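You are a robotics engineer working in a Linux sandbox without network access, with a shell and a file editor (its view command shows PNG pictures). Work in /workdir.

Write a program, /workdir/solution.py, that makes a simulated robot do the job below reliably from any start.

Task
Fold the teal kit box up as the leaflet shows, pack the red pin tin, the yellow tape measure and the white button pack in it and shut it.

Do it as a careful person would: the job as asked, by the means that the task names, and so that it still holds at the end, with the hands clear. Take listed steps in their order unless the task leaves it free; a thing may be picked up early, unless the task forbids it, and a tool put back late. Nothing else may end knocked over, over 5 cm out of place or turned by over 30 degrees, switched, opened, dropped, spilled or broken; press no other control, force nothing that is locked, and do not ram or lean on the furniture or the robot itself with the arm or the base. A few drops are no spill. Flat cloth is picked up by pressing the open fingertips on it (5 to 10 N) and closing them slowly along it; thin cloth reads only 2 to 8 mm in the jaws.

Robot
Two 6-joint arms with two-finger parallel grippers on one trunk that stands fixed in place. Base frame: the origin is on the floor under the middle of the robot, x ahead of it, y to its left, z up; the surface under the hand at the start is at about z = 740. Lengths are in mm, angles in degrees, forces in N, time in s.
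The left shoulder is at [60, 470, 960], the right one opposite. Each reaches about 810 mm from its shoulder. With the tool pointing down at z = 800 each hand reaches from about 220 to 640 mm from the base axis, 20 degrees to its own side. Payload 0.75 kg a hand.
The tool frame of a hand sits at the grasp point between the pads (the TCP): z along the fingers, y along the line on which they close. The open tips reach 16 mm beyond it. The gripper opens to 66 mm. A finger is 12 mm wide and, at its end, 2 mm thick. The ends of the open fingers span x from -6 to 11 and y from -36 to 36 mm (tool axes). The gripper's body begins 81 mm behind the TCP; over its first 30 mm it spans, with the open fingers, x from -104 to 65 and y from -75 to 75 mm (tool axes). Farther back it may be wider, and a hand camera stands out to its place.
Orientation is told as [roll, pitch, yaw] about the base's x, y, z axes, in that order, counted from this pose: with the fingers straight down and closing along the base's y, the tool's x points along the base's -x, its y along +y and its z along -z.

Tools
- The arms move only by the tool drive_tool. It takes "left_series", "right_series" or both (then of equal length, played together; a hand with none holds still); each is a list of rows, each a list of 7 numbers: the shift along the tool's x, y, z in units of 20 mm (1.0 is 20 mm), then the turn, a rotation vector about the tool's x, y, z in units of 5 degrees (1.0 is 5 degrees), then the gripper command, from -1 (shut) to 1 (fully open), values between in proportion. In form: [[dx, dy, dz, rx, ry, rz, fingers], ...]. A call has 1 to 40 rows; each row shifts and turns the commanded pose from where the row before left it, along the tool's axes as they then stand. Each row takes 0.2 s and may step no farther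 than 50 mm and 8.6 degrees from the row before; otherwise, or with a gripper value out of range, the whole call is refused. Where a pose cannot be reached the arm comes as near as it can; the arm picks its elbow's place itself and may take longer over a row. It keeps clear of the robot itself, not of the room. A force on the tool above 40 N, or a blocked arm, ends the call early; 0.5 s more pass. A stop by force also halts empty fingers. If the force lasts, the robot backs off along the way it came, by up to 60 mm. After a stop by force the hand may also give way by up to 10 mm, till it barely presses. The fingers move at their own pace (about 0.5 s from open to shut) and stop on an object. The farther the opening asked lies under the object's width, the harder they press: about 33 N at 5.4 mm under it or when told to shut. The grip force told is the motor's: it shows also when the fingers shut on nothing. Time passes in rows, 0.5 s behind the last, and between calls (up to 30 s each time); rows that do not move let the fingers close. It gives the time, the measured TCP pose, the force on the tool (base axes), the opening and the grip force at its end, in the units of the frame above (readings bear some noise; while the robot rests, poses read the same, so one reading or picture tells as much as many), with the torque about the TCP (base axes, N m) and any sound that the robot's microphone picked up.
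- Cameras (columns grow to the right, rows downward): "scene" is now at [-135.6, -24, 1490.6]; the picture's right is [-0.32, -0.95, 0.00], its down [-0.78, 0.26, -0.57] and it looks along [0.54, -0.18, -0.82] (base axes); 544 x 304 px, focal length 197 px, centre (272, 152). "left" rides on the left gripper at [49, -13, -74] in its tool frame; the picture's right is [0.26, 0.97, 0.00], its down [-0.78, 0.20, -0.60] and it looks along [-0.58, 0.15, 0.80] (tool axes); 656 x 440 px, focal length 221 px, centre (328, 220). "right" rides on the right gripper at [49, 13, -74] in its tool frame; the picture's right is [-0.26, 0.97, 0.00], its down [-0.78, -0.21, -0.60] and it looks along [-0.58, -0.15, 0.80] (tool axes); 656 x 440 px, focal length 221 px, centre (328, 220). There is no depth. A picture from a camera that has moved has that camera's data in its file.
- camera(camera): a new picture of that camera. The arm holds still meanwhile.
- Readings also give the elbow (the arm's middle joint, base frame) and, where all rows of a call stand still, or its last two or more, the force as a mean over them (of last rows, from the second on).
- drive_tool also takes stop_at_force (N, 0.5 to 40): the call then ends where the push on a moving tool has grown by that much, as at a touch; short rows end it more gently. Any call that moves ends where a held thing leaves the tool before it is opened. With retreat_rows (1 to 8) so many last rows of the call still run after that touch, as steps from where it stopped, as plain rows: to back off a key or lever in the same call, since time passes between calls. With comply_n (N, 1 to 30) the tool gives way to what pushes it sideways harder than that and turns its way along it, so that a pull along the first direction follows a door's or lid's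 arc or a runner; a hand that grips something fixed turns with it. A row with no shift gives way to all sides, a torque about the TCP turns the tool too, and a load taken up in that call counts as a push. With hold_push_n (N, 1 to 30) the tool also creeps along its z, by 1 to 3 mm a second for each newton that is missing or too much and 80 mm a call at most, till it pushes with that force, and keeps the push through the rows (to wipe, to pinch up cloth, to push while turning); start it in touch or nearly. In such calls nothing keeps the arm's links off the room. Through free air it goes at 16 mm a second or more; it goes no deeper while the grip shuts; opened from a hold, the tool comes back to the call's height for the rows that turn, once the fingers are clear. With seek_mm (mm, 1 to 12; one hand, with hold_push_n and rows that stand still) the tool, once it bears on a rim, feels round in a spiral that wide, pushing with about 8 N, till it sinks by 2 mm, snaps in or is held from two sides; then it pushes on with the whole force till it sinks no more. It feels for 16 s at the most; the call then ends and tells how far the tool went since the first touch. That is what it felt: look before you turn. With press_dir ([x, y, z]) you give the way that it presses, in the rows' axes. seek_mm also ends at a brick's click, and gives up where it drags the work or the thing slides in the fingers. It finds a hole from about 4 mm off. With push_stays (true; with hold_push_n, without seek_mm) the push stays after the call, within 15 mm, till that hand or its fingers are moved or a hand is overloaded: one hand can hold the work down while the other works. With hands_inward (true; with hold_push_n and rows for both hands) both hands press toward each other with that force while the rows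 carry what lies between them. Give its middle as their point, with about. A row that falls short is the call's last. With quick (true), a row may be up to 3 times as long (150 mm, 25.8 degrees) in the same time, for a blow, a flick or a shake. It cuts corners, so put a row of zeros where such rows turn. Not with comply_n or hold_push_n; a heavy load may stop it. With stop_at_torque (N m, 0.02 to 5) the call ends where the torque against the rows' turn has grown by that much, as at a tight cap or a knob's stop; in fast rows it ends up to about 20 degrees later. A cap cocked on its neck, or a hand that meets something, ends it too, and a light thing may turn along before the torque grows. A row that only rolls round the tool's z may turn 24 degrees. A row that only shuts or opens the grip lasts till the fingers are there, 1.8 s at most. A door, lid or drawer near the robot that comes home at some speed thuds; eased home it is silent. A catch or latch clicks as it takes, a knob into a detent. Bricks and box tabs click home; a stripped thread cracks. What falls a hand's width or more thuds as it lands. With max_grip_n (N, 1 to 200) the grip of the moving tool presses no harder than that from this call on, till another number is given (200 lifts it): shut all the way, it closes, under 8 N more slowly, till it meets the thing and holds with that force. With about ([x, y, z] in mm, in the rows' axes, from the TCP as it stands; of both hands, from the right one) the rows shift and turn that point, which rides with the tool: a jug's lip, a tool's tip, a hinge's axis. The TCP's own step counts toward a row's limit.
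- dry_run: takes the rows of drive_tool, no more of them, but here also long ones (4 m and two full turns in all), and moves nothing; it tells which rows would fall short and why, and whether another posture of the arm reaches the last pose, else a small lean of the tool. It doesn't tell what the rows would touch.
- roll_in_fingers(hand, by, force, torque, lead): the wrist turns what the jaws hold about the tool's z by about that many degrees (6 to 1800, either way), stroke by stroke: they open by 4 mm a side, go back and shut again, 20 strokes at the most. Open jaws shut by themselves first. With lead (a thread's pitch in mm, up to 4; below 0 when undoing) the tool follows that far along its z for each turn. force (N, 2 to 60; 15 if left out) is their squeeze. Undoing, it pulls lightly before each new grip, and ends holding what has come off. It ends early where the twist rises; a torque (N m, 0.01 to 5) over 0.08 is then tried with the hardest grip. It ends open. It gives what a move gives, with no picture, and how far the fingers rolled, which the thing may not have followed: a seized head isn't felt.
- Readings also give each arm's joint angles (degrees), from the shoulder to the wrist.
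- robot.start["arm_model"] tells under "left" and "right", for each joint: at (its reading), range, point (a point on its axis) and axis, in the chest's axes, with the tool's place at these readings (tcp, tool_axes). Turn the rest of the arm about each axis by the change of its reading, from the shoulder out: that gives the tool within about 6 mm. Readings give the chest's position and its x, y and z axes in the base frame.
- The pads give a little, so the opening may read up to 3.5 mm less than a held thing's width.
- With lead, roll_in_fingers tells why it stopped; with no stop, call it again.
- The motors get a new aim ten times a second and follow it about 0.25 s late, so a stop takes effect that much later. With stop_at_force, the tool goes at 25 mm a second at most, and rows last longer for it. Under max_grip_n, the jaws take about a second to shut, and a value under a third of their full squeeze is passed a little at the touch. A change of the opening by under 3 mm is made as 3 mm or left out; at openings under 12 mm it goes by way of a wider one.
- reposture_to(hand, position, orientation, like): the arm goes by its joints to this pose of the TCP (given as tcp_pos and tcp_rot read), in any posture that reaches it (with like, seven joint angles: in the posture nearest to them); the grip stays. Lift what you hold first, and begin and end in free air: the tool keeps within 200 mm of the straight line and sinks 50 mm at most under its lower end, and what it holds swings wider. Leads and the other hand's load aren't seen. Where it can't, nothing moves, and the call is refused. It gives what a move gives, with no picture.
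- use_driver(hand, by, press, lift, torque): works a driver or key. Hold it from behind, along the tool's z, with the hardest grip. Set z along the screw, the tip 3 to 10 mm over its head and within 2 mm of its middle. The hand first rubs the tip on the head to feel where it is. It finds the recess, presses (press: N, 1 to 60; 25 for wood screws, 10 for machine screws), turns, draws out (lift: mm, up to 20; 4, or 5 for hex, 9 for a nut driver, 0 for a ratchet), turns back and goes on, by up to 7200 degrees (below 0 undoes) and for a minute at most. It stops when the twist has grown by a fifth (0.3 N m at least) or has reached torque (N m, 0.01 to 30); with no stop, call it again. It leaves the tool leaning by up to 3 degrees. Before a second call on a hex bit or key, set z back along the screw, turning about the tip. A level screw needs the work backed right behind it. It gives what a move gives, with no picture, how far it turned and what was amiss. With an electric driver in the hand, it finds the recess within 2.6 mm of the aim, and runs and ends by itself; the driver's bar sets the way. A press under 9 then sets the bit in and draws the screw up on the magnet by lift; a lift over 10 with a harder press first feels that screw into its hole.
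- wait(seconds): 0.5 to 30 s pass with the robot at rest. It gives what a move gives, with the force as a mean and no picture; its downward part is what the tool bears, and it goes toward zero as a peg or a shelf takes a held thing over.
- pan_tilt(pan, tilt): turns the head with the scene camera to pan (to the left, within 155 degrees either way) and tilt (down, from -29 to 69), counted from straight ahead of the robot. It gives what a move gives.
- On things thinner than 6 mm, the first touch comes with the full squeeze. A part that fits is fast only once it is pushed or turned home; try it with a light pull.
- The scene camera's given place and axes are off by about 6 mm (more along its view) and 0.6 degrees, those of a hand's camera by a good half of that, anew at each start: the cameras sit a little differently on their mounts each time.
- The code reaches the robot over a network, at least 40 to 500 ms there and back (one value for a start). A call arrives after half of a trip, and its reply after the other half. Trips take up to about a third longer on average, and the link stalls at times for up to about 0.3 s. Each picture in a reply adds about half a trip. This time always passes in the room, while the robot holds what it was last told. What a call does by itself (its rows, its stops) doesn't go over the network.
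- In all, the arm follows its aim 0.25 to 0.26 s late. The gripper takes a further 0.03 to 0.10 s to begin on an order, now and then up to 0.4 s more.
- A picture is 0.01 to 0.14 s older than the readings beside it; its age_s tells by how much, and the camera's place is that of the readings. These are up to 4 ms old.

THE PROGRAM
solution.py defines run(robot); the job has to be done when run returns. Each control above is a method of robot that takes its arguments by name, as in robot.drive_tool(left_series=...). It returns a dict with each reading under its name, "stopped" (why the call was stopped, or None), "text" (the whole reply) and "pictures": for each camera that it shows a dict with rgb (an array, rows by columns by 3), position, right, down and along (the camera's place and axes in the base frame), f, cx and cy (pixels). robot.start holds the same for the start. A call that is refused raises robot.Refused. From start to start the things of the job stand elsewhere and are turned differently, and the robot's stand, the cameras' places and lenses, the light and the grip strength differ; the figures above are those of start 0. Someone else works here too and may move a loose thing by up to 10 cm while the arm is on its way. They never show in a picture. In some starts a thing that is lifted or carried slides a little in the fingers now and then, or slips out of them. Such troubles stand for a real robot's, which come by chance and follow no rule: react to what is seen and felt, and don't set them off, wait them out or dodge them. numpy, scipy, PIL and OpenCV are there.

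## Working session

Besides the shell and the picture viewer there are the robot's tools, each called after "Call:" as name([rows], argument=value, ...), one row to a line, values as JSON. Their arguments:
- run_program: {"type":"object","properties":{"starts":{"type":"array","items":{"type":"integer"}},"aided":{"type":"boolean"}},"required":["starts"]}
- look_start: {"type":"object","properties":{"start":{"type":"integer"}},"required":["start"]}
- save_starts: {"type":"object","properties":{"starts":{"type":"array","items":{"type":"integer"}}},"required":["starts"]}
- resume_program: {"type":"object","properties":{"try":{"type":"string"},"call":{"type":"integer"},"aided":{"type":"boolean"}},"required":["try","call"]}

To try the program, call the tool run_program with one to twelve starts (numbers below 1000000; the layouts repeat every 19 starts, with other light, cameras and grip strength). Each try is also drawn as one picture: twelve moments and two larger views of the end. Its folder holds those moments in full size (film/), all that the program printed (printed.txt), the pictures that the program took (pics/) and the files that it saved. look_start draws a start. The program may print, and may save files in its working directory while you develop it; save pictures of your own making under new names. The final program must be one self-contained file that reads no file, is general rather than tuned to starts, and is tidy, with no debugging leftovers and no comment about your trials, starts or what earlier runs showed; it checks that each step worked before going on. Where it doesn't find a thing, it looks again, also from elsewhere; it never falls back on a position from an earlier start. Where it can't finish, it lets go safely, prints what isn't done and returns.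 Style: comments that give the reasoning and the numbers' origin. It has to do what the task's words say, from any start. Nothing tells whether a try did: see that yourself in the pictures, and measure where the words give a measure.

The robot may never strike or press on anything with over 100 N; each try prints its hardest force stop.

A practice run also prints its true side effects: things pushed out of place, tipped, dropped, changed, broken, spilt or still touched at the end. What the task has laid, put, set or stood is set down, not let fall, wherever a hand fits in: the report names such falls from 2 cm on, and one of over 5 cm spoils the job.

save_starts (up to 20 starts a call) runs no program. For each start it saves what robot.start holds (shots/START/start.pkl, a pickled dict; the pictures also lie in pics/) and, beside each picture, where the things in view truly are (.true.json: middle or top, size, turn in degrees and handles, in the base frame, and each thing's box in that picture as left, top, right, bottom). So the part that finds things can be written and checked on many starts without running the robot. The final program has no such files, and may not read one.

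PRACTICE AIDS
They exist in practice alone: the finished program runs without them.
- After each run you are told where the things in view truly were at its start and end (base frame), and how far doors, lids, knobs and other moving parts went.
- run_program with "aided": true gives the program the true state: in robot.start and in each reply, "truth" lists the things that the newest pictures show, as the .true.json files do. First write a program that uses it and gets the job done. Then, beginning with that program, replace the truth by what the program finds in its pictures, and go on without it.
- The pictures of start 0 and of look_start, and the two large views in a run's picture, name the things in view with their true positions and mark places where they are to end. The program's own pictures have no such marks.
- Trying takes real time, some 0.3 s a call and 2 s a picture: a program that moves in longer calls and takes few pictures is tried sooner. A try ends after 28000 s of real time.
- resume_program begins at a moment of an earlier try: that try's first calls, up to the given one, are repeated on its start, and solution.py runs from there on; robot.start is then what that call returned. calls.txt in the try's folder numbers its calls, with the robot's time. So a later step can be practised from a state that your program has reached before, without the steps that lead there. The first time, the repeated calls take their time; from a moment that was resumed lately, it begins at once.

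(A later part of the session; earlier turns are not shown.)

Call:
run_program(starts=[111,99,102,107,95,97,100,113], aided=true)

```text
start 111: the program ran to its end; ended at 794 s after 390 calls; force stops 5, the hardest at 42 N; side effects: kit box is still touched; picture: runs/040_start111/film.png
truly, at the start (base frame, mm): teal kit box middle [385.0, 117.0, 741.0], turned -4.0 degrees; red pin tin middle [295.0, -157.0, 759.0], turned -118.0 degrees; teal kit box inside top [385.0, 119.0, 743.0], turned -4.0 degrees; yellow tape measure middle [372.0, -203.0, 758.0], turned -141.0 degrees; white button pack middle [450.0, -249.0, 759.0], turned -125.0 degrees; notions board middle [372.0, -203.0, 744.0], turned -121.0 degrees; teal kit box left side middle [270.0, 126.0, 741.0], turned to 0.0 degrees (shut 90.0, open 0.0); teal kit box front wall middle [377.0, 15.0, 741.0], turned to -0.0 degrees (shut 90.0, open 0.0); teal kit box left front ear middle [263.0, 24.0, 741.0], turned to -0.0 degrees (shut 90.0, open 0.0); teal kit box wall top middle [375.0, -14.0, 741.0], turned to -0.0 degrees (shut 90.0, open 0.0); teal kit box back wall middle [392.0, 219.0, 741.0], turned to -0.0 degrees (shut 90.0, open 0.0); teal kit box left back ear middle [278.0, 227.0, 741.0], turned to 0.0 degrees (shut 90.0, open 0.0); teal kit box inner wall middle [373.0, -42.0, 741.0], turned to -0.0 degrees (shut 90.0, open 0.0); teal kit box right side middle [499.0, 109.0, 741.0], turned to 0.0 degrees (shut 90.0, open 0.0); teal kit box right front ear middle [491.0, 6.0, 741.0], turned to -0.0 degrees (shut 90.0, open 0.0); box leaflet middle [629.0, 148.0, 873.0], turned -92.0 degrees
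truly, at the end (base frame, mm): teal kit box middle [303.0, 136.0, 741.0], turned -1.0 degrees; red pin tin middle [295.0, -157.0, 759.0], turned -118.0 degrees; teal kit box inside top [303.0, 137.0, 743.0], turned -1.0 degrees; yellow tape measure middle [372.0, -203.0, 758.0], turned -141.0 degrees; white button pack middle [450.0, -249.0, 759.0], turned -125.0 degrees; teal kit box back wall middle [305.0, 238.0, 742.0], turned to 0.0 degrees (shut 90.0, open 0.0); teal kit box right back ear middle [369.0, 214.0, 770.0], turned to 76.9 degrees (shut 90.0, open 0.0); teal kit box left back ear middle [237.0, 217.0, 772.0], turned to 77.1 degrees (shut 90.0, open 0.0); teal kit box right side middle [394.0, 133.0, 767.0], turned to 83.8 degrees (shut 90.0, open 0.0); teal kit box left side middle [208.0, 138.0, 767.0], turned to 77.9 degrees (shut 90.0, open 0.0); teal kit box inner wall middle [298.0, -24.0, 742.0], turned to 0.4 degrees (shut 90.0, open 0.0); teal kit box left front ear middle [235.0, 64.0, 773.0], turned to 90.2 degrees (shut 90.0, open 0.0); teal kit box right front ear middle [363.0, 58.0, 770.0], turned to 84.0 degrees (shut 90.0, open 0.0); teal kit box wall top middle [299.0, 5.0, 742.0], turned to 0.3 degrees (shut 90.0, open 0.0); teal kit box front wall middle [300.0, 33.0, 741.0], turned to -0.0 degrees (shut 90.0, open 0.0); teal kit box lid middle [308.0, 335.0, 742.0], turned to -0.0 degrees (shut 90.0, open 0.0)
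truly, parts that move: teal kit box left side turns from 90 (shut) to 0 (open) degrees: 0 at the start, 0 to 149.3 on the way, 77.9 at the end; teal kit box front wall turns from 90 (shut) to 0 (open) degrees: -0 at the start, -0 to 2.2 on the way, -0 at the end; teal kit box left front ear turns from 90 (shut) to 0 (open) degrees: -0 at the start, -35.1 to 171.9 on the way, 90.2 at the end; teal kit box wall top turns from 90 (shut) to 0 (open) degrees: -0 at the start, -0.1 to 5.9 on the way, 0.3 at the end; teal kit box back wall turns from 90 (shut) to 0 (open) degrees: -0 at the start, -0 to 0.2 on the way, 0 at the end; teal kit box left back ear turns from 90 (shut) to 0 (open) degrees: 0 at the start, -35.3 to 150.5 on the way, 77.1 at the end; teal kit box inner wall turns from 90 (shut) to 0 (open) degrees: -0 at the start, -0 to 5.6 on the way, 0.4 at the end; teal kit box right side turns from 90 (shut) to 0 (open) degrees: 0 at the start, 0 to 160.9 on the way, 83.8 at the end
failed in lock_front Failed('the front wall does not lock')
x=303 y=136 yaw=-1 N=77.9 Nf=90.2 Nb=77.1 F=83.8 Ff=84 Fb=76.9

start 99: the program ran to its end; ended at 854 s after 471 calls; force stops 7, the hardest at 52 N; side effects: kit box is still touched; picture: runs/040_start99/film.png
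truly, at the start (base frame, mm): teal kit box middle [300.0, 7.0, 741.0], turned 25.0 degrees; red pin tin middle [548.0, -260.0, 759.0], turned 88.0 degrees; teal kit box inside top [300.0, 9.0, 743.0], turned 25.0 degrees; yellow tape measure middle [458.0, -253.0, 758.0], turned 65.0 degrees; white button pack middle [369.0, -245.0, 759.0], turned 81.0 degrees; teal kit box right side middle [404.0, 56.0, 741.0], turned to -0.0 degrees (shut 90.0, open 0.0); teal kit box right back ear middle [360.0, 148.0, 741.0], turned to 0.0 degrees (shut 90.0, open 0.0); teal kit box back wall middle [257.0, 99.0, 741.0], turned to -0.0 degrees (shut 90.0, open 0.0); box leaflet middle [565.0, 112.0, 873.0], turned -87.0 degrees; teal kit box right front ear middle [448.0, -36.0, 741.0], turned to -0.0 degrees (shut 90.0, open 0.0); teal kit box front wall middle [344.0, -85.0, 741.0], turned to -0.0 degrees (shut 90.0, open 0.0); teal kit box right lid wing middle [307.0, 234.0, 741.0], turned to 0.0 degrees (shut 90.0, open 0.0); teal kit box lid middle [215.0, 187.0, 741.0], turned to -0.0 degrees (shut 90.0, open 0.0); teal kit box wall top middle [357.0, -111.0, 741.0], turned to -0.0 degrees (shut 90.0, open 0.0); teal kit box left side middle [197.0, -42.0, 741.0], turned to 0.0 degrees (shut 90.0, open 0.0); teal kit box inner wall middle [369.0, -137.0, 741.0], turned to -0.0 degrees (shut 90.0, open 0.0)
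truly, at the end (base frame, mm): teal kit box middle [345.0, 58.0, 741.0], turned 10.0 degrees; red pin tin middle [548.0, -260.0, 759.0], turned 88.0 degrees; teal kit box inside top [344.0, 60.0, 743.0], turned 10.0 degrees; yellow tape measure middle [458.0, -253.0, 758.0], turned 65.0 degrees; white button pack middle [369.0, -246.0, 759.0], turned 81.0 degrees; teal kit box back wall middle [326.0, 159.0, 741.0], turned to 0.0 degrees (shut 90.0, open 0.0); teal kit box right back ear middle [398.0, 150.0, 774.0], turned to 75.1 degrees (shut 90.0, open 0.0); teal kit box left back ear middle [262.0, 125.0, 774.0], turned to 74.9 degrees (shut 90.0, open 0.0); teal kit box inner wall middle [364.0, -49.0, 815.0], turned to 1.5 degrees (shut 90.0, open 0.0); teal kit box right side middle [439.0, 75.0, 766.0], turned to 74.2 degrees (shut 90.0, open 0.0); teal kit box left side middle [250.0, 41.0, 766.0], turned to 74.1 degrees (shut 90.0, open 0.0); teal kit box wall top middle [363.0, -46.0, 787.0], turned to 27.5 degrees (shut 90.0, open 0.0); teal kit box front wall middle [361.0, -32.0, 763.0], turned to 55.5 degrees (shut 90.0, open 0.0); teal kit box right front ear middle [425.0, -5.0, 774.0], turned to 83.8 degrees (shut 90.0, open 0.0); teal kit box left front ear middle [291.0, -30.0, 774.0], turned to 81.6 degrees (shut 90.0, open 0.0); teal kit box lid middle [309.0, 254.0, 742.0], turned to -0.0 degrees (shut 90.0, open 0.0)
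truly, parts that move: teal kit box right side turns from 90 (shut) to 0 (open) degrees: -0 at the start, -0 to 149.8 on the way, 74.2 at the end; teal kit box right back ear turns from 90 (shut) to 0 (open) degrees: 0 at the start, -31 to 146.8 on the way, 75.1 at the end; teal kit box back wall turns from 90 (shut) to 0 (open) degrees: -0 at the start, -0.3 to 0.1 on the way, 0 at the end; teal kit box right front ear turns from 90 (shut) to 0 (open) degrees: -0 at the start, -30.7 to 162 on the way, 83.8 at the end; teal kit box front wall turns from 90 (shut) to 0 (open) degrees: -0 at the start, -0 to 98.7 on the way, 55.5 at the end; teal kit box right lid wing turns from 90 (shut) to 0 (open) degrees: 0 at the start, 0 to 0.2 on the way, 0.1 at the end; teal kit box lid turns from 90 (shut) to 0 (open) degrees: -0 at the start, -0.2 to 0.2 on the way, -0 at the end; teal kit box wall top turns from 90 (shut) to 0 (open) degrees: -0 at the start, -0.1 to 54.8 on the way, 27.5 at the end
failed in lock_front Failed('the front wall does not lock')
x=345 y=58 yaw=10 F=74.2 Fb=75.1 Ff=83.8 fr=55.5 to=27.5 N=74.1 in=1.5 Nb=74.9 Nf=81.6

start 102: the program ran to its end; ended at 565 s after 280 calls; force stops 1, the hardest at 40 N; side effects: none; picture: runs/040_start102/film.png
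truly, at the start (base frame, mm): teal kit box middle [293.0, 81.0, 741.0], turned -5.0 degrees; red pin tin middle [333.0, -176.0, 759.0], turned -122.0 degrees; teal kit box inside top [293.0, 83.0, 743.0], turned -5.0 degrees; yellow tape measure middle [406.0, -228.0, 758.0], turned -145.0 degrees; white button pack middle [480.0, -280.0, 759.0], turned -129.0 degrees; notions board middle [406.0, -228.0, 744.0], turned -125.0 degrees; teal kit box right side middle [407.0, 72.0, 741.0], turned to 0.0 degrees (shut 90.0, open 0.0); teal kit box right front ear middle [399.0, -31.0, 741.0], turned to -0.0 degrees (shut 90.0, open 0.0); teal kit box front wall middle [284.0, -21.0, 741.0], turned to -0.0 degrees (shut 90.0, open 0.0); teal kit box wall top middle [282.0, -49.0, 741.0], turned to -0.0 degrees (shut 90.0, open 0.0); box leaflet middle [567.0, 159.0, 873.0], turned -87.0 degrees; teal kit box right back ear middle [416.0, 173.0, 741.0], turned to 0.0 degrees (shut 90.0, open 0.0); teal kit box inner wall middle [280.0, -78.0, 741.0], turned to -0.0 degrees (shut 90.0, open 0.0); teal kit box back wall middle [302.0, 183.0, 741.0], turned to -0.0 degrees (shut 90.0, open 0.0); teal kit box right lid wing middle [414.0, 274.0, 741.0], turned to 0.0 degrees (shut 90.0, open 0.0); teal kit box lid middle [310.0, 280.0, 741.0], turned to 0.0 degrees (shut 90.0, open 0.0)
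truly, at the end (base frame, mm): teal kit box middle [258.0, 86.0, 742.0], turned 20.0 degrees; red pin tin middle [333.0, -176.0, 759.0], turned -122.0 degrees; teal kit box inside top [258.0, 88.0, 743.0], turned 20.0 degrees; yellow tape measure middle [406.0, -228.0, 758.0], turned -145.0 degrees; white button pack middle [480.0, -280.0, 759.0], turned -129.0 degrees; teal kit box right front ear middle [394.0, 26.0, 759.0], turned to -0.0 degrees (shut 90.0, open 0.0); teal kit box right side middle [359.0, 123.0, 759.0], turned to 43.6 degrees (shut 90.0, open 0.0); teal kit box front wall middle [293.0, -10.0, 742.0], turned to 0.0 degrees (shut 90.0, open 0.0); teal kit box wall top middle [303.0, -37.0, 742.0], turned to 0.1 degrees (shut 90.0, open 0.0); teal kit box right back ear middle [325.0, 218.0, 759.0], turned to 0.1 degrees (shut 90.0, open 0.0); teal kit box inner wall middle [313.0, -64.0, 742.0], turned to -0.0 degrees (shut 90.0, open 0.0); box leaflet middle [567.0, 159.0, 873.0], turned -87.0 degrees; teal kit box back wall middle [223.0, 182.0, 742.0], turned to -0.0 degrees (shut 90.0, open 0.0); teal kit box left front ear middle [185.0, -49.0, 742.0], turned to 0.0 degrees (shut 90.0, open 0.0); teal kit box left side middle [150.0, 47.0, 742.0], turned to 0.0 degrees (shut 90.0, open 0.0); teal kit box right lid wing middle [287.0, 312.0, 742.0], turned to 0.1 degrees (shut 90.0, open 0.0)
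truly, parts that move: teal kit box right side turns from 90 (shut) to 0 (open) degrees: 0 at the start, 0 to 69.3 on the way, 43.6 at the end; teal kit box right front ear turns from 90 (shut) to 0 (open) degrees: -0 at the start, -0 to -0 on the way, -0 at the end; teal kit box front wall turns from 90 (shut) to 0 (open) degrees: -0 at the start, -0 to 0.6 on the way, 0 at the end; teal kit box wall top turns from 90 (shut) to 0 (open) degrees: -0 at the start, -0 to 0.1 on the way, 0.1 at the end; teal kit box right back ear turns from 90 (shut) to 0 (open) degrees: 0 at the start, 0 to 0.1 on the way, 0.1 at the end; teal kit box inner wall turns from 90 (shut) to 0 (open) degrees: -0 at the start, -0 to -0 on the way, -0 at the end; teal kit box back wall turns from 90 (shut) to 0 (open) degrees: -0 at the start, -0 to -0 on the way, -0 at the end; teal kit box right lid wing turns from 90 (shut) to 0 (open) degrees: 0 at the start, 0 to 0.1 on the way, 0.1 at the end
failed in fold_sides Failed('the far flap does not stay folded')
x=258 y=86 yaw=20 F=43.6

start 107: the program ran to its end; ended at 353 s after 157 calls; force stops 0; side effects: none; picture: runs/040_start107/film.png
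truly, at the start (base frame, mm): teal kit box middle [381.0, 90.0, 741.0], turned 17.0 degrees; red pin tin middle [402.0, -267.0, 759.0], turned -68.0 degrees; teal kit box inside top [381.0, 91.0, 743.0], turned 17.0 degrees; yellow tape measure middle [487.0, -237.0, 758.0], turned -91.0 degrees; white button pack middle [572.0, -207.0, 759.0], turned -75.0 degrees; teal kit box front wall middle [410.0, -8.0, 741.0], turned to -0.0 degrees (shut 90.0, open 0.0); teal kit box left front ear middle [301.0, -42.0, 741.0], turned to -0.0 degrees (shut 90.0, open 0.0); teal kit box left side middle [271.0, 57.0, 741.0], turned to 0.0 degrees (shut 90.0, open 0.0); teal kit box wall top middle [419.0, -36.0, 741.0], turned to -0.0 degrees (shut 90.0, open 0.0); notions board middle [487.0, -237.0, 744.0], turned -71.0 degrees; teal kit box inner wall middle [427.0, -63.0, 741.0], turned to -0.0 degrees (shut 90.0, open 0.0); teal kit box back wall middle [352.0, 188.0, 741.0], turned to -0.0 degrees (shut 90.0, open 0.0); teal kit box right front ear middle [520.0, 24.0, 741.0], turned to -0.0 degrees (shut 90.0, open 0.0); teal kit box right side middle [491.0, 123.0, 741.0], turned to -0.0 degrees (shut 90.0, open 0.0); teal kit box left back ear middle [242.0, 154.0, 741.0], turned to 0.0 degrees (shut 90.0, open 0.0); teal kit box right back ear middle [461.0, 220.0, 741.0], turned to 0.0 degrees (shut 90.0, open 0.0)
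truly, at the end (base frame, mm): teal kit box middle [284.0, 53.0, 742.0], turned 23.0 degrees; red pin tin middle [402.0, -267.0, 759.0], turned -68.0 degrees; teal kit box inside top [284.0, 54.0, 743.0], turned 23.0 degrees; yellow tape measure middle [487.0, -237.0, 758.0], turned -91.0 degrees; white button pack middle [572.0, -207.0, 759.0], turned -75.0 degrees; teal kit box right front ear middle [427.0, 3.0, 754.0], turned to 0.0 degrees (shut 90.0, open 0.0); teal kit box right side middle [386.0, 97.0, 754.0], turned to 30.3 degrees (shut 90.0, open 0.0); teal kit box front wall middle [325.0, -41.0, 742.0], turned to 0.1 degrees (shut 90.0, open 0.0); teal kit box wall top middle [336.0, -68.0, 742.0], turned to -0.0 degrees (shut 90.0, open 0.0); teal kit box inner wall middle [348.0, -94.0, 742.0], turned to -0.0 degrees (shut 90.0, open 0.0); teal kit box right back ear middle [345.0, 190.0, 754.0], turned to 0.1 degrees (shut 90.0, open 0.0); teal kit box back wall middle [243.0, 146.0, 742.0], turned to -0.0 degrees (shut 90.0, open 0.0); box leaflet middle [677.0, 108.0, 873.0], turned -88.0 degrees; teal kit box left front ear middle [220.0, -87.0, 742.0], turned to 0.1 degrees (shut 90.0, open 0.0); teal kit box left side middle [179.0, 7.0, 742.0], turned to 0.0 degrees (shut 90.0, open 0.0); teal kit box right lid wing middle [299.0, 280.0, 742.0], turned to 0.1 degrees (shut 90.0, open 0.0)
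truly, parts that move: teal kit box front wall turns from 90 (shut) to 0 (open) degrees: -0 at the start, -0 to 0.4 on the way, 0.1 at the end; teal kit box left front ear turns from 90 (shut) to 0 (open) degrees: -0 at the start, -0 to 0.1 on the way, 0.1 at the end; teal kit box left side turns from 90 (shut) to 0 (open) degrees: 0 at the start, 0 to 0 on the way, 0 at the end; teal kit box wall top turns from 90 (shut) to 0 (open) degrees: -0 at the start, -0 to -0 on the way, -0 at the end; teal kit box inner wall turns from 90 (shut) to 0 (open) degrees: -0 at the start, -0 to -0 on the way, -0 at the end; teal kit box back wall turns from 90 (shut) to 0 (open) degrees: -0 at the start, -0 to -0 on the way, -0 at the end; teal kit box right front ear turns from 90 (shut) to 0 (open) degrees: -0 at the start, -0 to 0.1 on the way, 0 at the end; teal kit box right side turns from 90 (shut) to 0 (open) degrees: -0 at the start, -0 to 51.8 on the way, 30.3 at the end
failed in fold_sides Failed('the far flap does not stay folded')
x=284 y=53 yaw=23 F=30.3

start 95: the program ran to its end; ended at 375 s after 226 calls; force stops 35, the hardest at 56 N; side effects: none; picture: runs/040_start95/film.png
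truly, at the start (base frame, mm): teal kit box middle [278.0, 157.0, 741.0], turned 0.0 degrees; red pin tin middle [386.0, -134.0, 759.0], turned -176.0 degrees; teal kit box inside top [278.0, 159.0, 743.0], turned 0.0 degrees; yellow tape measure middle [388.0, -224.0, 758.0], turned 161.0 degrees; white button pack middle [389.0, -314.0, 759.0], turned 177.0 degrees; notions board middle [388.0, -224.0, 744.0], turned -179.0 degrees; teal kit box front wall middle [278.0, 55.0, 741.0], turned to -0.0 degrees (shut 90.0, open 0.0); teal kit box wall top middle [278.0, 26.0, 741.0], turned to -0.0 degrees (shut 90.0, open 0.0); teal kit box inner wall middle [278.0, -3.0, 741.0], turned to -0.0 degrees (shut 90.0, open 0.0); teal kit box left front ear middle [163.0, 54.0, 741.0], turned to -0.0 degrees (shut 90.0, open 0.0); teal kit box right front ear middle [392.0, 54.0, 741.0], turned to -0.0 degrees (shut 90.0, open 0.0); teal kit box left side middle [163.0, 157.0, 741.0], turned to 0.0 degrees (shut 90.0, open 0.0); teal kit box right side middle [392.0, 157.0, 741.0], turned to 0.0 degrees (shut 90.0, open 0.0); teal kit box back wall middle [278.0, 259.0, 741.0], turned to -0.0 degrees (shut 90.0, open 0.0); box leaflet middle [583.0, 126.0, 873.0], turned -91.0 degrees; teal kit box left back ear middle [163.0, 258.0, 741.0], turned to 0.0 degrees (shut 90.0, open 0.0)
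truly, at the end (base frame, mm): teal kit box middle [268.0, 177.0, 742.0], turned 3.0 degrees; red pin tin middle [386.0, -134.0, 759.0], turned -176.0 degrees; teal kit box inside top [268.0, 179.0, 743.0], turned 3.0 degrees; yellow tape measure middle [388.0, -224.0, 758.0], turned 161.0 degrees; white button pack middle [389.0, -314.0, 759.0], turned 177.0 degrees; teal kit box right side middle [383.0, 183.0, 742.0], turned to -0.0 degrees (shut 90.0, open 0.0); teal kit box right back ear middle [377.0, 285.0, 742.0], turned to 0.2 degrees (shut 90.0, open 0.0); teal kit box right front ear middle [388.0, 81.0, 742.0], turned to 0.2 degrees (shut 90.0, open 0.0); teal kit box back wall middle [263.0, 279.0, 742.0], turned to -0.0 degrees (shut 90.0, open 0.0); teal kit box right lid wing middle [362.0, 385.0, 742.0], turned to 0.2 degrees (shut 90.0, open 0.0); box leaflet middle [583.0, 126.0, 873.0], turned -91.0 degrees; teal kit box front wall middle [273.0, 75.0, 742.0], turned to 0.0 degrees (shut 90.0, open 0.0); teal kit box lid middle [258.0, 376.0, 742.0], turned to -0.0 degrees (shut 90.0, open 0.0); teal kit box wall top middle [275.0, 46.0, 742.0], turned to 0.1 degrees (shut 90.0, open 0.0); teal kit box inner wall middle [276.0, 18.0, 742.0], turned to -0.0 degrees (shut 90.0, open 0.0); teal kit box left side middle [154.0, 171.0, 742.0], turned to 0.0 degrees (shut 90.0, open 0.0)
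truly, parts that move: teal kit box front wall turns from 90 (shut) to 0 (open) degrees: -0 at the start, -0 to -0 on the way, 0 at the end; teal kit box wall top turns from 90 (shut) to 0 (open) degrees: -0 at the start, -0 to 0.1 on the way, 0.1 at the end; teal kit box inner wall turns from 90 (shut) to 0 (open) degrees: -0 at the start, -0 to -0 on the way, -0 at the end; teal kit box left front ear turns from 90 (shut) to 0 (open) degrees: -0 at the start, -0 to -0 on the way, 0 at the end; teal kit box right front ear turns from 90 (shut) to 0 (open) degrees: -0 at the start, -0 to 0.2 on the way, 0.2 at the end; teal kit box left side turns from 90 (shut) to 0 (open) degrees: 0 at the start, 0 to 0 on the way, 0 at the end; teal kit box right side turns from 90 (shut) to 0 (open) degrees: 0 at the start, 0 to 0 on the way, -0 at the end; teal kit box back wall turns from 90 (shut) to 0 (open) degrees: -0 at the start, -0.1 to -0 on the way, -0 at the end
failed in fold_sides Failed('the far flap does not stay folded')
x=268 y=177 yaw=3

start 97: the program ran to its end; ended at 343 s after 161 calls; force stops 0; side effects: none; picture: runs/040_start97/film.png
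truly, at the start (base frame, mm): teal kit box middle [453.0, 83.0, 741.0], turned 5.0 degrees; red pin tin middle [450.0, -206.0, 759.0], turned -103.0 degrees; teal kit box inside top [453.0, 85.0, 743.0], turned 5.0 degrees; yellow tape measure middle [537.0, -230.0, 758.0], turned -126.0 degrees; white button pack middle [624.0, -255.0, 759.0], turned -110.0 degrees; teal kit box left side middle [339.0, 73.0, 741.0], turned to 0.0 degrees (shut 90.0, open 0.0); teal kit box left front ear middle [348.0, -29.0, 741.0], turned to -0.0 degrees (shut 90.0, open 0.0); teal kit box left back ear middle [330.0, 174.0, 741.0], turned to 0.0 degrees (shut 90.0, open 0.0); teal kit box front wall middle [462.0, -19.0, 741.0], turned to -0.0 degrees (shut 90.0, open 0.0); teal kit box wall top middle [464.0, -47.0, 741.0], turned to -0.0 degrees (shut 90.0, open 0.0); notions board middle [537.0, -230.0, 744.0], turned -106.0 degrees; teal kit box back wall middle [444.0, 185.0, 741.0], turned to -0.0 degrees (shut 90.0, open 0.0); teal kit box inner wall middle [467.0, -76.0, 741.0], turned to -0.0 degrees (shut 90.0, open 0.0); teal kit box left lid wing middle [332.0, 276.0, 741.0], turned to 0.0 degrees (shut 90.0, open 0.0); teal kit box lid middle [435.0, 282.0, 741.0], turned to 0.0 degrees (shut 90.0, open 0.0); teal kit box right side middle [567.0, 93.0, 741.0], turned to 0.0 degrees (shut 90.0, open 0.0)
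truly, at the end (base frame, mm): teal kit box middle [414.0, 73.0, 742.0], turned 20.0 degrees; red pin tin middle [450.0, -206.0, 759.0], turned -103.0 degrees; teal kit box inside top [413.0, 75.0, 743.0], turned 20.0 degrees; yellow tape measure middle [537.0, -230.0, 758.0], turned -126.0 degrees; white button pack middle [624.0, -255.0, 759.0], turned -110.0 degrees; teal kit box right lid wing middle [442.0, 299.0, 742.0], turned to 0.1 degrees (shut 90.0, open 0.0); teal kit box right back ear middle [486.0, 208.0, 742.0], turned to 0.0 degrees (shut 90.0, open 0.0); teal kit box lid middle [345.0, 260.0, 741.0], turned to 0.0 degrees (shut 90.0, open 0.0); teal kit box lid flap middle [313.0, 347.0, 742.0], turned to 0.1 degrees (shut 90.0, open 0.0); teal kit box back wall middle [379.0, 169.0, 742.0], turned to -0.0 degrees (shut 90.0, open 0.0); teal kit box right side middle [522.0, 113.0, 742.0], turned to 0.0 degrees (shut 90.0, open 0.0); teal kit box left lid wing middle [247.0, 227.0, 742.0], turned to 0.0 degrees (shut 90.0, open 0.0); teal kit box left back ear middle [271.0, 129.0, 742.0], turned to 0.0 degrees (shut 90.0, open 0.0); teal kit box right front ear middle [557.0, 16.0, 742.0], turned to 0.0 degrees (shut 90.0, open 0.0); teal kit box left side middle [306.0, 34.0, 742.0], turned to -0.0 degrees (shut 90.0, open 0.0); teal kit box front wall middle [449.0, -23.0, 742.0], turned to 0.0 degrees (shut 90.0, open 0.0)
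truly, parts that move: teal kit box left side turns from 90 (shut) to 0 (open) degrees: 0 at the start, 0 to 0 on the way, -0 at the end; teal kit box left front ear turns from 90 (shut) to 0 (open) degrees: -0 at the start, -0 to -0 on the way, -0 at the end; teal kit box left back ear turns from 90 (shut) to 0 (open) degrees: 0 at the start, 0 to 0 on the way, 0 at the end; teal kit box front wall turns from 90 (shut) to 0 (open) degrees: -0 at the start, -0 to -0 on the way, 0 at the end; teal kit box wall top turns from 90 (shut) to 0 (open) degrees: -0 at the start, -0 to -0 on the way, -0 at the end; teal kit box back wall turns from 90 (shut) to 0 (open) degrees: -0 at the start, -0.1 to -0 on the way, -0 at the end; teal kit box inner wall turns from 90 (shut) to 0 (open) degrees: -0 at the start, -0 to -0 on the way, -0 at the end; teal kit box left lid wing turns from 90 (shut) to 0 (open) degrees: 0 at the start, 0 to 0 on the way, 0 at the end
failed in fold_flaps Failed('the far wing flap does not stay folded')
x=414 y=73 yaw=20

start 100: the program ran to its end; ended at 901 s after 387 calls; force stops 2, the hardest at 42 N; side effects: none; picture: runs/040_start100/film.png
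truly, at the start (base frame, mm): teal kit box middle [403.0, 144.0, 741.0], turned -7.0 degrees; red pin tin middle [632.0, -188.0, 759.0], turned 81.0 degrees; teal kit box inside top [403.0, 146.0, 743.0], turned -7.0 degrees; yellow tape measure middle [544.0, -170.0, 758.0], turned 58.0 degrees; white button pack middle [456.0, -151.0, 759.0], turned 74.0 degrees; teal kit box left side middle [289.0, 159.0, 741.0], turned to 0.0 degrees (shut 90.0, open 0.0); teal kit box left front ear middle [276.0, 57.0, 741.0], turned to -0.0 degrees (shut 90.0, open 0.0); teal kit box front wall middle [390.0, 42.0, 741.0], turned to -0.0 degrees (shut 90.0, open 0.0); teal kit box wall top middle [386.0, 14.0, 741.0], turned to -0.0 degrees (shut 90.0, open 0.0); teal kit box left back ear middle [302.0, 260.0, 741.0], turned to 0.0 degrees (shut 90.0, open 0.0); teal kit box back wall middle [416.0, 245.0, 741.0], turned to -0.0 degrees (shut 90.0, open 0.0); teal kit box inner wall middle [382.0, -14.0, 741.0], turned to -0.0 degrees (shut 90.0, open 0.0); teal kit box right side middle [517.0, 129.0, 741.0], turned to 0.0 degrees (shut 90.0, open 0.0); teal kit box right front ear middle [503.0, 27.0, 741.0], turned to -0.0 degrees (shut 90.0, open 0.0); teal kit box right back ear middle [529.0, 230.0, 741.0], turned to 0.0 degrees (shut 90.0, open 0.0); teal kit box left lid wing middle [326.0, 358.0, 741.0], turned to 0.0 degrees (shut 90.0, open 0.0)
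truly, at the end (base frame, mm): teal kit box middle [339.0, 90.0, 741.0], turned -5.0 degrees; red pin tin middle [311.0, 126.0, 753.0], turned 85.0 degrees; teal kit box inside top [340.0, 92.0, 743.0], turned -5.0 degrees; yellow tape measure middle [336.0, 63.0, 752.0], turned 131.0 degrees; white button pack middle [374.0, 119.0, 753.0], turned 84.0 degrees; teal kit box front wall middle [330.0, -12.0, 742.0], turned to 0.0 degrees (shut 90.0, open 0.0); teal kit box wall top middle [327.0, -41.0, 742.0], turned to 0.2 degrees (shut 90.0, open 0.0); teal kit box left side middle [225.0, 101.0, 742.0], turned to 0.4 degrees (shut 90.0, open 0.0); teal kit box back wall middle [349.0, 188.0, 754.0], turned to 30.2 degrees (shut 90.0, open 0.0); teal kit box right side middle [454.0, 79.0, 742.0], turned to 0.0 degrees (shut 90.0, open 0.0); teal kit box inner wall middle [325.0, -69.0, 742.0], turned to -0.0 degrees (shut 90.0, open 0.0); teal kit box left front ear middle [216.0, -1.0, 742.0], turned to 0.1 degrees (shut 90.0, open 0.0); teal kit box right front ear middle [444.0, -23.0, 742.0], turned to 0.1 degrees (shut 90.0, open 0.0); teal kit box lid middle [355.0, 256.0, 822.0], turned to 19.4 degrees (shut 90.0, open 0.0); teal kit box left lid wing middle [270.0, 252.0, 837.0], turned to 90.4 degrees (shut 90.0, open 0.0); teal kit box right lid wing middle [437.0, 236.0, 837.0], turned to 92.5 degrees (shut 90.0, open 0.0)
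truly, parts that move: teal kit box left side turns from 90 (shut) to 0 (open) degrees: 0 at the start, 0 to 0.4 on the way, 0.4 at the end; teal kit box left front ear turns from 90 (shut) to 0 (open) degrees: -0 at the start, -0 to 0.1 on the way, 0.1 at the end; teal kit box front wall turns from 90 (shut) to 0 (open) degrees: -0 at the start, -0 to -0 on the way, 0 at the end; teal kit box wall top turns from 90 (shut) to 0 (open) degrees: -0 at the start, -0 to 0.2 on the way, 0.2 at the end; teal kit box left back ear turns from 90 (shut) to 0 (open) degrees: 0 at the start, 0 to 0.1 on the way, 0.1 at the end; teal kit box back wall turns from 90 (shut) to 0 (open) degrees: -0 at the start, -0.1 to 75.8 on the way, 30.2 at the end; teal kit box inner wall turns from 90 (shut) to 0 (open) degrees: -0 at the start, -0 to -0 on the way, -0 at the end; teal kit box right side turns from 90 (shut) to 0 (open) degrees: 0 at the start, 0 to 0 on the way, 0 at the end
done
x=339 y=90 yaw=-5 ba=30.2 Nw=90.4 li=19.4 tu=33.4 Fw=92.5

start 113: the program ran to its end; ended at 742 s after 352 calls; force stops 2, the hardest at 44 N; side effects: none; picture: runs/040_start113/film.png
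truly, at the start (base frame, mm): teal kit box middle [282.0, 136.0, 741.0], turned -15.0 degrees; red pin tin middle [473.0, -210.0, 759.0], turned 66.0 degrees; teal kit box inside top [282.0, 137.0, 743.0], turned -15.0 degrees; yellow tape measure middle [393.0, -169.0, 758.0], turned 43.0 degrees; white button pack middle [313.0, -129.0, 759.0], turned 59.0 degrees; teal kit box right side middle [393.0, 105.0, 741.0], turned to 0.0 degrees (shut 90.0, open 0.0); teal kit box right front ear middle [365.0, 7.0, 741.0], turned to -0.0 degrees (shut 90.0, open 0.0); teal kit box front wall middle [255.0, 37.0, 741.0], turned to -0.0 degrees (shut 90.0, open 0.0); teal kit box wall top middle [247.0, 9.0, 741.0], turned to -0.0 degrees (shut 90.0, open 0.0); teal kit box inner wall middle [240.0, -18.0, 741.0], turned to -0.0 degrees (shut 90.0, open 0.0); notions board middle [393.0, -169.0, 744.0], turned 63.0 degrees; teal kit box right back ear middle [419.0, 204.0, 741.0], turned to 0.0 degrees (shut 90.0, open 0.0); teal kit box back wall middle [309.0, 234.0, 741.0], turned to -0.0 degrees (shut 90.0, open 0.0); box leaflet middle [581.0, 205.0, 873.0], turned -86.0 degrees; teal kit box left back ear middle [198.0, 264.0, 741.0], turned to 0.0 degrees (shut 90.0, open 0.0); teal kit box right lid wing middle [436.0, 304.0, 741.0], turned to 0.0 degrees (shut 90.0, open 0.0)
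truly, at the end (base frame, mm): teal kit box middle [289.0, 127.0, 741.0], turned -9.0 degrees; red pin tin middle [473.0, -210.0, 759.0], turned 66.0 degrees; teal kit box inside top [289.0, 128.0, 743.0], turned -9.0 degrees; yellow tape measure middle [393.0, -170.0, 758.0], turned 43.0 degrees; white button pack middle [312.0, -130.0, 759.0], turned 59.0 degrees; teal kit box lid flap middle [326.0, 368.0, 844.0], turned to 71.3 degrees (shut 90.0, open 0.0); teal kit box lid middle [317.0, 313.0, 785.0], turned to 25.4 degrees (shut 90.0, open 0.0); teal kit box front wall middle [274.0, 26.0, 742.0], turned to 0.0 degrees (shut 90.0, open 0.0); teal kit box back wall middle [304.0, 228.0, 744.0], turned to 6.6 degrees (shut 90.0, open 0.0); teal kit box right side middle [402.0, 109.0, 742.0], turned to 0.1 degrees (shut 90.0, open 0.0); teal kit box right lid wing middle [399.0, 292.0, 804.0], turned to 91.3 degrees (shut 90.0, open 0.0); teal kit box left side middle [176.0, 144.0, 742.0], turned to 0.3 degrees (shut 90.0, open 0.0); teal kit box left lid wing middle [233.0, 318.0, 803.0], turned to 92.0 degrees (shut 90.0, open 0.0); teal kit box wall top middle [269.0, -3.0, 742.0], turned to 0.1 degrees (shut 90.0, open 0.0); teal kit box right front ear middle [387.0, 8.0, 742.0], turned to 0.0 degrees (shut 90.0, open 0.0); teal kit box right back ear middle [418.0, 210.0, 742.0], turned to 0.0 degrees (shut 90.0, open 0.0)
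truly, parts that move: teal kit box right side turns from 90 (shut) to 0 (open) degrees: 0 at the start, 0 to 0.1 on the way, 0.1 at the end; teal kit box right front ear turns from 90 (shut) to 0 (open) degrees: -0 at the start, -0 to -0 on the way, 0 at the end; teal kit box front wall turns from 90 (shut) to 0 (open) degrees: -0 at the start, -0 to -0 on the way, 0 at the end; teal kit box wall top turns from 90 (shut) to 0 (open) degrees: -0 at the start, -0 to 0.2 on the way, 0.1 at the end; teal kit box inner wall turns from 90 (shut) to 0 (open) degrees: -0 at the start, -0 to -0 on the way, -0 at the end; teal kit box right back ear turns from 90 (shut) to 0 (open) degrees: 0 at the start, 0 to 0 on the way, 0 at the end; teal kit box back wall turns from 90 (shut) to 0 (open) degrees: -0 at the start, -0.1 to 26 on the way, 6.6 at the end; teal kit box left back ear turns from 90 (shut) to 0 (open) degrees: 0 at the start, 0 to 0 on the way, 0 at the end
failed in stand_back Failed('there is no room on the table for the next step')
x=289 y=127 yaw=-9 ba=6.6 Fw=91.3 li=25.4 Nw=92 tu=71.3
```

```bash
cd /workdir/dev; for s in 111 99 102 107 95 97 100 113; do echo == $s; ./lg 040_start$s 400 | grep -E '^>stroke|^ -> |CHECK|^>best_p' | awk '/^>stroke/{n=$2 $3; next} /^ -> /{ if(n!=""){ sub(/^ -> [0-9]+ /,""); print "  " n ": " $0; n=""} ; next} /CHECK/{print}' | sed -E 's/x=([0-9]+) y=(-?[0-9]+)( yaw=(-?[0-9]+))?/\1,\2,\4/; s/ z=742//; s/left|right//' | cut -c1-70 | tr '\n' ';' | sed 's/  */ /g' | cut -c1-1500; echo; done
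```

```text
== 111
CHECKPOINT survey call 27 t 72.4 385,117,-4; far: 357,117,-4; far: 352,115,-4 F=4.3; far: 347,112,-1 F=25.2; far: 341,113,-2 F=44; far: 340,112,-4 F=80.1 Ff=-26.9 Fb=-26.9; far: 324,115,-5 F=86.2 Ff=-31.4 Fb=-31.4; far: 318,114,-5 F=91.3 Ff=-38.1 Fb=-38.2; near: 396,156, N=20.1 F=90.7 Ff=-38.1 Fb=-38.2; near: 407,157,1 N=26.9 F=90.3 Ff=-29.7 Fb=-38.1; near: 410,156,1 N=45.9 F=90.2 Ff=-25.6 Fb=-38.1; near: 412,158,2 N=76.5 Nf=-8.5 Nb=-8.5 F=90.2 Ff=-22.2 Fb=-38.1; near: 419,155,1 N=79.6 Nf=-10.5 Nb=-10.5 F=90.1 Ff=-16 Fb=-33.1; near: 422,154,1 N=83.3 Nf=-12.6 Nb=-12.7 F=90.1 Ff=-13.3 Fb=-30.6; near: 425,153,2 N=85.2 Nf=-13.6 Nb=-13.7 F=90.1 Ff=-10.7 Fb=-30.1;CHECKPOINT fold_sides call 195 t 460.8 425,153,2 N=85.2 Nf=-13.6 Nb=-1;CHECKPOINT fold_ears call 307 t 664.5 381,104,-5 N=77.9 Nf=90.4 Nb=77.;

== 99
CHECKPOINT survey call 29 t 79.3 300,7,25; far: 297,4,27 F=6.4; far: 294,1,28 F=24.9; far: 289,35,24 F=30.4; far: 277,32,24 F=35.3; far: 295,57,23 F=78.8 Fb=-8.6 Ff=-8.6 fr=0.7 Nf=1.2; far: 292,56,23 F=83.8 Fb=-12 Ff=-11.9 Nf=1.1; far: 282,52,22 F=86.1 Fb=-12.3 Ff=-12.2 Nf=1.1; near: 364,322,-24 F=72.1 Fb=-9.8 Ff=-10.8 N=23.4 Nf=0.9; near: 375,318,-23 F=72.7 Fb=-9.9 Ff=-10.8 N=33.1 Nf=0.9; near: 378,317,-22 F=72.9 Fb=-9.9 Ff=-10.8 N=74.4; near: 384,315,-21 F=73 Fb=-9.9 Ff=-10.9 N=80.3 Nb=-5.9 Nf=-5.9; near: 391,312,-21 F=73.3 Fb=-9.9 Ff=-10.9 N=82.1 Nb=-7.3 Nf=-7.3;CHECKPOINT fold_sides call 255 t 517.1 391,312,-21 F=73.3 Fb=-9.9 Ff=-;CHECKPOINT fold_ears call 398 t 753.4 341,33,7 F=79.3 Fb=75.1 Ff=83.7 ;

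== 102
CHECKPOINT survey call 27 t 68.4 293,81,-5; far: 288,83,-4; far: 283,83,-2; far: 274,85,-1; far: 270,85,; far: 282,95,1; far: 278,97,1; far: 273,97,2; far: 287,96,5; far: 285,97,5; far: 283,94,8 F=2.5; far: 279,92,9 F=3.2; far: 269,89,11 F=3.3; far: 272,91,15 F=3.7 fr=0.6; far: 265,87,17 F=8.8; far: 274,90,22 F=27.9; far: 258,86,20 F=43.6;

== 107
CHECKPOINT survey call 25 t 54.1 381,90,17; far: 372,86,17; far: 371,84,17; far: 360,82,17; far: 359,80,18; far: 351,79,18; far: 342,78,18; far: 337,76,19; far: 334,73,20; far: 332,72,21; far: 327,71,22 F=0.7; far: 321,69,23; far: 318,68,23 F=1.2; far: 310,63,23 F=2; far: 304,59,24 F=2.3; far: 299,56,25 F=21; far: 284,53,23 F=30.3;

== 95
CHECKPOINT survey call 27 t 65.1 278,157,; far: 273,158,1; far: 271,160,1; far: 267,162,1; far: 259,165,2; far: 257,165,2; far: 257,165,2; far: 256,166,2; far: 255,165,2; far: 255,166,2; far: 292,169,2; far: 288,170,2; far: 285,172,2; far: 277,175,2; far: 276,175,2; far: 274,176,2; far: 268,177,3;

== 97
CHECKPOINT survey call 25 t 52.0 453,83,5; farwing: 444,86,4; farwing: 441,86,5; farwing: 438,85,6; farwing: 434,86,6; farwing: 434,85,8; farwing: 432,85,9; farwing: 432,83,11; farwing: 429,82,12; farwing: 426,81,12; farwing: 425,80,13; farwing: 424,79,15; farwing: 420,78,15; farwing: 420,78,17; farwing: 420,76,18; farwing: 421,74,20; farwing: 414,73,20;

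== 100
CHECKPOINT survey call 27 t 76.0 403,144,-7; farwing: 372,144,-4; farwing: 372,149,-3 Fw=3.8; farwing: 373,151,-3 Fw=26.4; farwing: 363,149, Fw=34.1; farwing: 360,143,2 Fw=44.7; farwing: 356,143,2 Fw=87.9; farwing: 353,143,2 Fw=92.8; nearwing: 380,139,-2 Fw=92.8; nearwing: 384,137,-2 Nw=24.8 Fw=92.8; nearwing: 399,133,-4 Nw=36.9 Fw=92.6; nearwing: 401,133,-4 Nw=90.5 Fw=92.5; tuck: 403,131,-4 Nw=90.5 tu=23.2 Fw=92.5; tuck: 399,113,-5 Nw=90.5 tu=33.1 Fw=92.5; tuck: 394,100,-7 Nw=90.5 tu=68.2 Fw=92.5;CHECKPOINT fold_flaps call 205 t 499.2 394,100,-7 Nw=90.5 tu=68.2 Fw=9;CHECKPOINT stand_back call 320 t 760.0 339,90,-5 ba=30.2 Nw=90.4 li=19;CHECKPOINT pack_all call 387 t 900.0 339,90,-5 ba=30.2 Nw=90.4 li=19.4;

== 113
CHECKPOINT survey call 27 t 70.5 282,136,-15; farwing: 274,135,-14 Fw=3.2; farwing: 281,146,-13 Fw=9.5; farwing: 275,146,-11 Fw=13.9; farwing: 278,146,-10 Fw=35.7; farwing: 269,148,-8 Fw=27.7; farwing: 273,134,-4 Fw=39.3; farwing: 281,142,-6 Fw=34.6; farwing: 272,135,-5 Fw=40.6; farwing: 298,146,-2 Fw=34.3; farwing: 304,137,-2 Fw=84.5; farwing: 299,137,-2 Fw=91.5; nearwing: 279,211,-24 Fw=91.4 Nw=24.9; nearwing: 281,210,-24 Fw=91.4 Nw=55; nearwing: 285,208,-25 Fw=91.3 Nw=88.1; nearwing: 294,203,-24 Fw=91.3 Nw=92.1; tuck: 295,201,-24 Fw=91.3 Nw=92.1 tu=23.5; tuck: 287,184,-24 Fw=91.3 Nw=92.1 tu=33.3; tuck: 281,184,-25 Fw=91.3 Nw=92.1 tu=85.2; tuck: 280,179,-25 Fw=91.3 Nw=92.1 tu=91.5;CHECKPOINT fold_flaps call 310 t 661.4 280,179,-25 Fw=91.3 Nw=92.1 tu=;
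```

```bash
cd /workdir/dev; for s in 107 97 102 95; do echo == $s; ./lg 040_start$s 200 | grep -A2 SURVEY | cut -c1-150; ./lg 040_start$s 150 | awk '/^>stroke/{c++} c>=2 && c<=3' | grep -v margin | head -18; done; echo; ./lg 040_start100 150 | awk '/^>stroke/{c++} c==3 || c==13' | grep -v margin
```

```text
== 107
SURVEY [381. 90. 17.] [380.4 90.4 16.8] [(200, 0.19), (162, 0.15), (166, 0.09), (126, 0.13), (180, 0.21), (246, 0.15), (174, 0.21), (150, 0.23), (187,
[0.4 0.3 0. -4. 1.7 1.1 1.4 -6.3 1.2 1. 1.2 3.2 -0.2 -0.4 0.1]
[0.6 0.9 -0.7 -3.4 1.2 -1.6 -2. 4.5 2.3 6.4 1.6 -5.2 -0.2 -0.3 0.]
>stroke far left 0 170 200 27
 39 stroke l [116 -1 14] e[1. -0.6 0.8] F[1 0 2] o60 g0 | 
 40 stroke l [115 1 12] e[-0.3 1. -1.3] F[1 -1 1] o60 g0 | 
 41 stroke l [114 1 11] e[-0.8 0.8 -2.9] F[8 -9 -3] o60 g0 | 
 42 stroke l [115 -1 15] e[0.2 -1.4 1.9] F[-2 0 -4] o60 g0 | 
 43 stroke l [115 -1 14] e[0.1 -1.4 0.8] F[4 -6 -1] o60 g0 | 
 44 stroke l [114 1 1] e[-1.1 1.2 -0.6] F[-4 3 27] o61 g2 | z=741
 45 stroke l [95 2 15] e[-7.4 2.2 -8.3] F[3 -8 14] o30 g0 | x=371
 46 stroke l [114 -1 16] e[-0.2 -0.8 1.] F[-5 8 2] o61 g0 | y=84 z=742
 47 stroke l [115 -1 82] e[0. -0.5 0.1] F[-7 8 0] o66 g0 | 
 -> 48 x=371 y=84 yaw=17
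>stroke far left 0 170 200 27
 49 stroke l [115 1 14] e[0.4 0.6 0.5] F[1 -1 2] o60 g0 | 
 50 stroke l [117 -2 1] e[2. -2.3 -0.1] F[-1 -1 25] o60 g0 | z=741
 51 stroke l [98 3 15] e[-3.6 3. -7.9] F[4 -8 12] o30 g0 | x=363 yaw=18 z=742
 52 stroke l [114 0 16] e[-1.1 -0.3 0.6] F[-4 7 1] o62 g0 | x=360 y=82 yaw=17
 53 stroke l [115 0 81] e[0.3 0.3 -0.9] F[-5 6 1] o65 g0 | 
 -> 54 x=360 y=82 yaw=17
== 97
SURVEY [453. 83. 5.] [452.4 81.8 4.6] [(220, 0.1), (168, 0.24), (200, 0.13), (160, 0.12), (187, 0.14), (247, 0.16), (173, 0.21), (171, 0.11), (198, 0.
[0.4 0.2 0.3 -2. -0.8 -0.7 -1. -3.1 2.8 5.1 2.1 -1.4 -0.1 -0.2 0.1]
[-1. 0. -0.1 1.6 2. -3.8 2.7 0.7 -0.7 -4.3 -1.7 1.8 -0.1 -0.5 -0.1]
>stroke far wing left -205 165 24 14
 39 stroke l [109 203 12] e[2.1 -2.3 -1.8] F[2 0 2] o52 g0 | 
 40 stroke l [105 205 11] e[-2. 0.4 -2.9] F[7 -4 -2] o52 g0 | 
 41 stroke l [106 205 12] e[-0.3 0.2 -1.1] F[-2 0 -3] o52 g0 | 
 42 stroke l [106 205 1] e[-0.8 0.4 -0.7] F[7 -4 16] o52 g0 | yaw=5
 43 stroke l [89 204 14] e[-5.8 -0.7 -5.9] F[6 -3 11] o28 g0 | x=442
 44 stroke l [106 204 17] e[-0.8 -0.8 2.7] F[-8 3 2] o52 g0 | x=441
 45 stroke l [105 208 83] e[-1.4 3.1 1.9] F[-10 4 0] o66 g0 | 
 -> 46 x=441 y=86 yaw=5
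>stroke far wing left -205 165 24 14
 47 stroke l [106 204 14] e[-0.4 -1.3 0.1] F[0 -1 2] o52 g0 | 
 48 stroke l [106 204 14] e[-0.3 -1.4 0.6] F[-9 4 2] o52 g0 | 
 49 stroke l [107 204 13] e[0.3 -1. -0.5] F[8 -4 -3] o52 g0 | 
 50 stroke l [106 205 0] e[-0.8 -0. -1.] F[4 -4 19] o52 g0 | 
 51 stroke l [92 203 14] e[-3.2 -2. -5.7] F[2 -2 14] o29 g0 | y=85 yaw=6
 52 stroke l [106 203 14] e[0. -2.1 -0.2] F[-7 3 2] o52 g0 | x=438
 53 stroke l [106 207 81] e[-0.4 2.2 -0.1] F[-9 4 1] o66 g0 | 
 -> 54 x=438 y=85 yaw=6
== 102
SURVEY [293. 81. -5.] [294. 85.4 -4.6] [(182, 0.14), (163, 0.18), (154, 0.31), (115, 0.22), (160, 0.29), (214, 0.09), (152, 0.1), (108, 0.13), (145, 0
[1.3 0.8 -0.3 -6.6 0.1 1.4 -1.9 -2.3 2. 0.7 0. -1.4 -0.3 -0.3 0.3]
[0.3 0.3 -0.4 1.4 -1.1 -3.7 2.6 -1.4 2.4 0.2 1.8 3.1 0.1 -0.4 -0.1]
>stroke far left 0 175 200 30
 43 stroke l [115 -1 12] e[-0.4 -0.7 -1.4] F[0 0 2] o62 g0 | 
 44 stroke l [113 0 9] e[-1.7 -0.1 -4.1] F[8 -7 -3] o62 g0 | 
 45 stroke l [114 0 12] e[-1.2 -0.1 -1.9] F[4 -4 -3] o62 g0 | 
 46 stroke l [116 -1 14] e[0.7 -1.2 0.3] F[-1 1 -3] o62 g0 | 
 47 stroke l [115 0 14] e[-0.1 0.2 0.5] F[6 -6 -3] o62 g0 | 
 48 stroke l [114 0 1] e[-0.8 0.4 -0.7] F[-7 2 23] o59 g2 | x=289 z=741
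 49 stroke l [94 3 14] e[-7.7 3.5 -9.1] F[1 -4 13] o28 g0 | x=283 y=84 yaw=-2
 50 stroke l [116 -1 18] e[1.6 -1.2 2.6] F[-6 7 2] o60 g0 | y=83 z=742
 51 stroke l [117 1 81] e[1.9 0.7 -0.4] F[-5 6 -1] o66 g0 | 
 -> 52 x=283 y=83 yaw=-2
>stroke far left 0 175 200 30
 53 stroke l [115 1 14] e[-0.1 0.9 0.7] F[1 0 2] o60 g0 | 
 54 stroke l [118 -1 1] e[2.7 -1. -0.5] F[1 -4 25] o60 g1 | z=741
 55 stroke l [95 3 14] e[-7.1 2.7 -9.5] F[3 -6 11] o29 g0 | x=277 y=85 yaw=-1
 56 stroke l [113 -1 17] e[-1.3 -0.8 1.6] F[-6 6 2] o59 g0 | x=274 z=742
 57 stroke l [114 1 80] e[-1.1 1.3 -1.7] F[0 0 -4] o66 g0 | 
 -> 58 x=274 y=85 yaw=-1
== 95
SURVEY [278. 157. 0.] [294. 145. -1.1] [(66, 1.69), (70, 1.11), (96, 0.97), (36, 2.27), (59, 1.21), (202, 0.12), (133, 0.08), (103, 0.19), (121, 0.13)
[1.7 -2.7 -1. -0.7 -0. 0.9 -9. 7.4 -11.6 6.9 -2.5 -4.7 0. -0.1 -0.]
[-0.6 0.1 0.2 -2.2 0.5 -0.9 5.2 -4.5 -0.4 -2.2 2. -1.3 0.1 -0.5 -0.1]
>stroke far left -55 175 200 25
 41 stroke l [117 53 16] e[1.7 -1.7 2.4] F[1 0 3] o60 g0 | 
 42 stroke l [117 54 16] e[1.8 -0.9 2.2] F[-4 5 3] o60 g0 | 
 43 stroke l [117 54 16] e[1.7 -0.6 2.3] F[-3 3 5] o60 g1 | 
 44 stroke l [117 54 16] e[1.9 -1. 2.1] F[3 -2 8] o60 g0 | 
 45 stroke l [117 54 16] e[1.8 -1. 2.1] F[0 1 10] o60 g0 | 
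 ! 46 ['stopped in row 11 (left hand): the force on the tool passed its limit at 40 N (the readings are from after the stop); the commanded pose is no
 46 stroke l [117 54 16] e[0. 0. 0.] F[-3 2 4] o60 g0 | 
 ! 47 ['stopped in row 3 (left hand): the force on the tool passed its limit at 41 N (the readings are from after the stop); the commanded pose is now
 47 stroke l [120 54 15] e[0. 0. 0.] F[-4 3 4] o49 g0 | 
 48 stroke l [121 51 18] e[6.3 -4. 3.2] F[-2 1 7] o61 g0 | x=272 y=159
 49 stroke l [115 57 77] e[-0.3 2.5 -4.8] F[-2 1 -4] o66 g0 | x=271 y=160
 -> 50 x=271 y=160 yaw=1
>stroke far left -55 175 200 25
 51 stroke l [118 53 15] e[3.4 -2.3 1.8] F[1 -1 8] o60 g0 | 
 52 stroke l [118 53 15] e[3.2 -2.2 1.8] F[6 -4 3] o60 g0 | 
 53 stroke l [117 53 16] e[2.4 -1.6 2.2] F[7 -6 1] o60 g1 | 
 54 stroke l [116 54 16] e[0.9 -1.4 2.1] F[3 -1 7] o60 g0 | 

>stroke far wing left -205 165 24 14
 71 stroke l [108 206 19] e[1. 0.6 2.7] F[3 0 3] o53 g0 | 
 72 stroke l [108 206 16] e[1. 0.7 -0.3] F[1 -1 1] o53 g0 | 
 73 stroke l [107 206 16] e[0.5 0.7 -0.4] F[2 0 2] o53 g0 | 
 74 stroke l [107 206 2] e[0.4 0.5 0.3] F[0 2 24] o52 g0 | 
 75 stroke l [100 204 20] e[5. -0.8 0.] F[-2 -1 21] o40 g15 | x=374 Fw=57.5
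 76 stroke l [107 206 13] e[0.8 0.6 -1.6] F[-6 1 2] o54 g0 | x=373 y=151 Fw=26.4
 77 stroke l [107 205 80] e[0.5 -0.3 -1.3] F[-1 0 -4] o66 g0 | 
 -> 78 x=373 y=151 yaw=-3 Fw=26.4
>stroke tuck left 0 138 24 14
 186 stroke l [0 286 32] e[0.1 1.1 1.3] F[1 1 3] o66 g0 | 
 187 stroke l [0 283 31] e[-0.4 -1.9 0.] F[-6 1 2] o66 g0 | 
 188 stroke l [0 284 30] e[0.1 -0.1 -1.] F[5 -2 -1] o66 g0 | 
 189 stroke l [0 285 11] e[-0. 0.7 -0.1] F[0 -1 3] o66 g0 | 
 190 stroke l [0 285 4] e[-0.2 0.4 0.7] F[2 1 13] o66 g0 | 
 ! 191 ['stopped in row 21 (left hand): the held thing left the tool; the commanded pose is now the measured one']
 192 stroke l [-1 274 20] e[-1.4 9.2 1.8] F[-3 8 24] o41 g0 | x=401 y=122 tu=56.4
 193 stroke l [-1 284 13] e[-1. -0.1 -2.2] F[5 -1 -3] o66 g0 | x=399 y=113 yaw=-5 tu=33.1
 194 stroke l [0 285 79] e[-0.5 1. -2.6] F[-1 0 -5] o66 g0 | 
 -> 195 x=399 y=113 yaw=-5 Nw=90.5 tu=33.1 Fw=92.5
```

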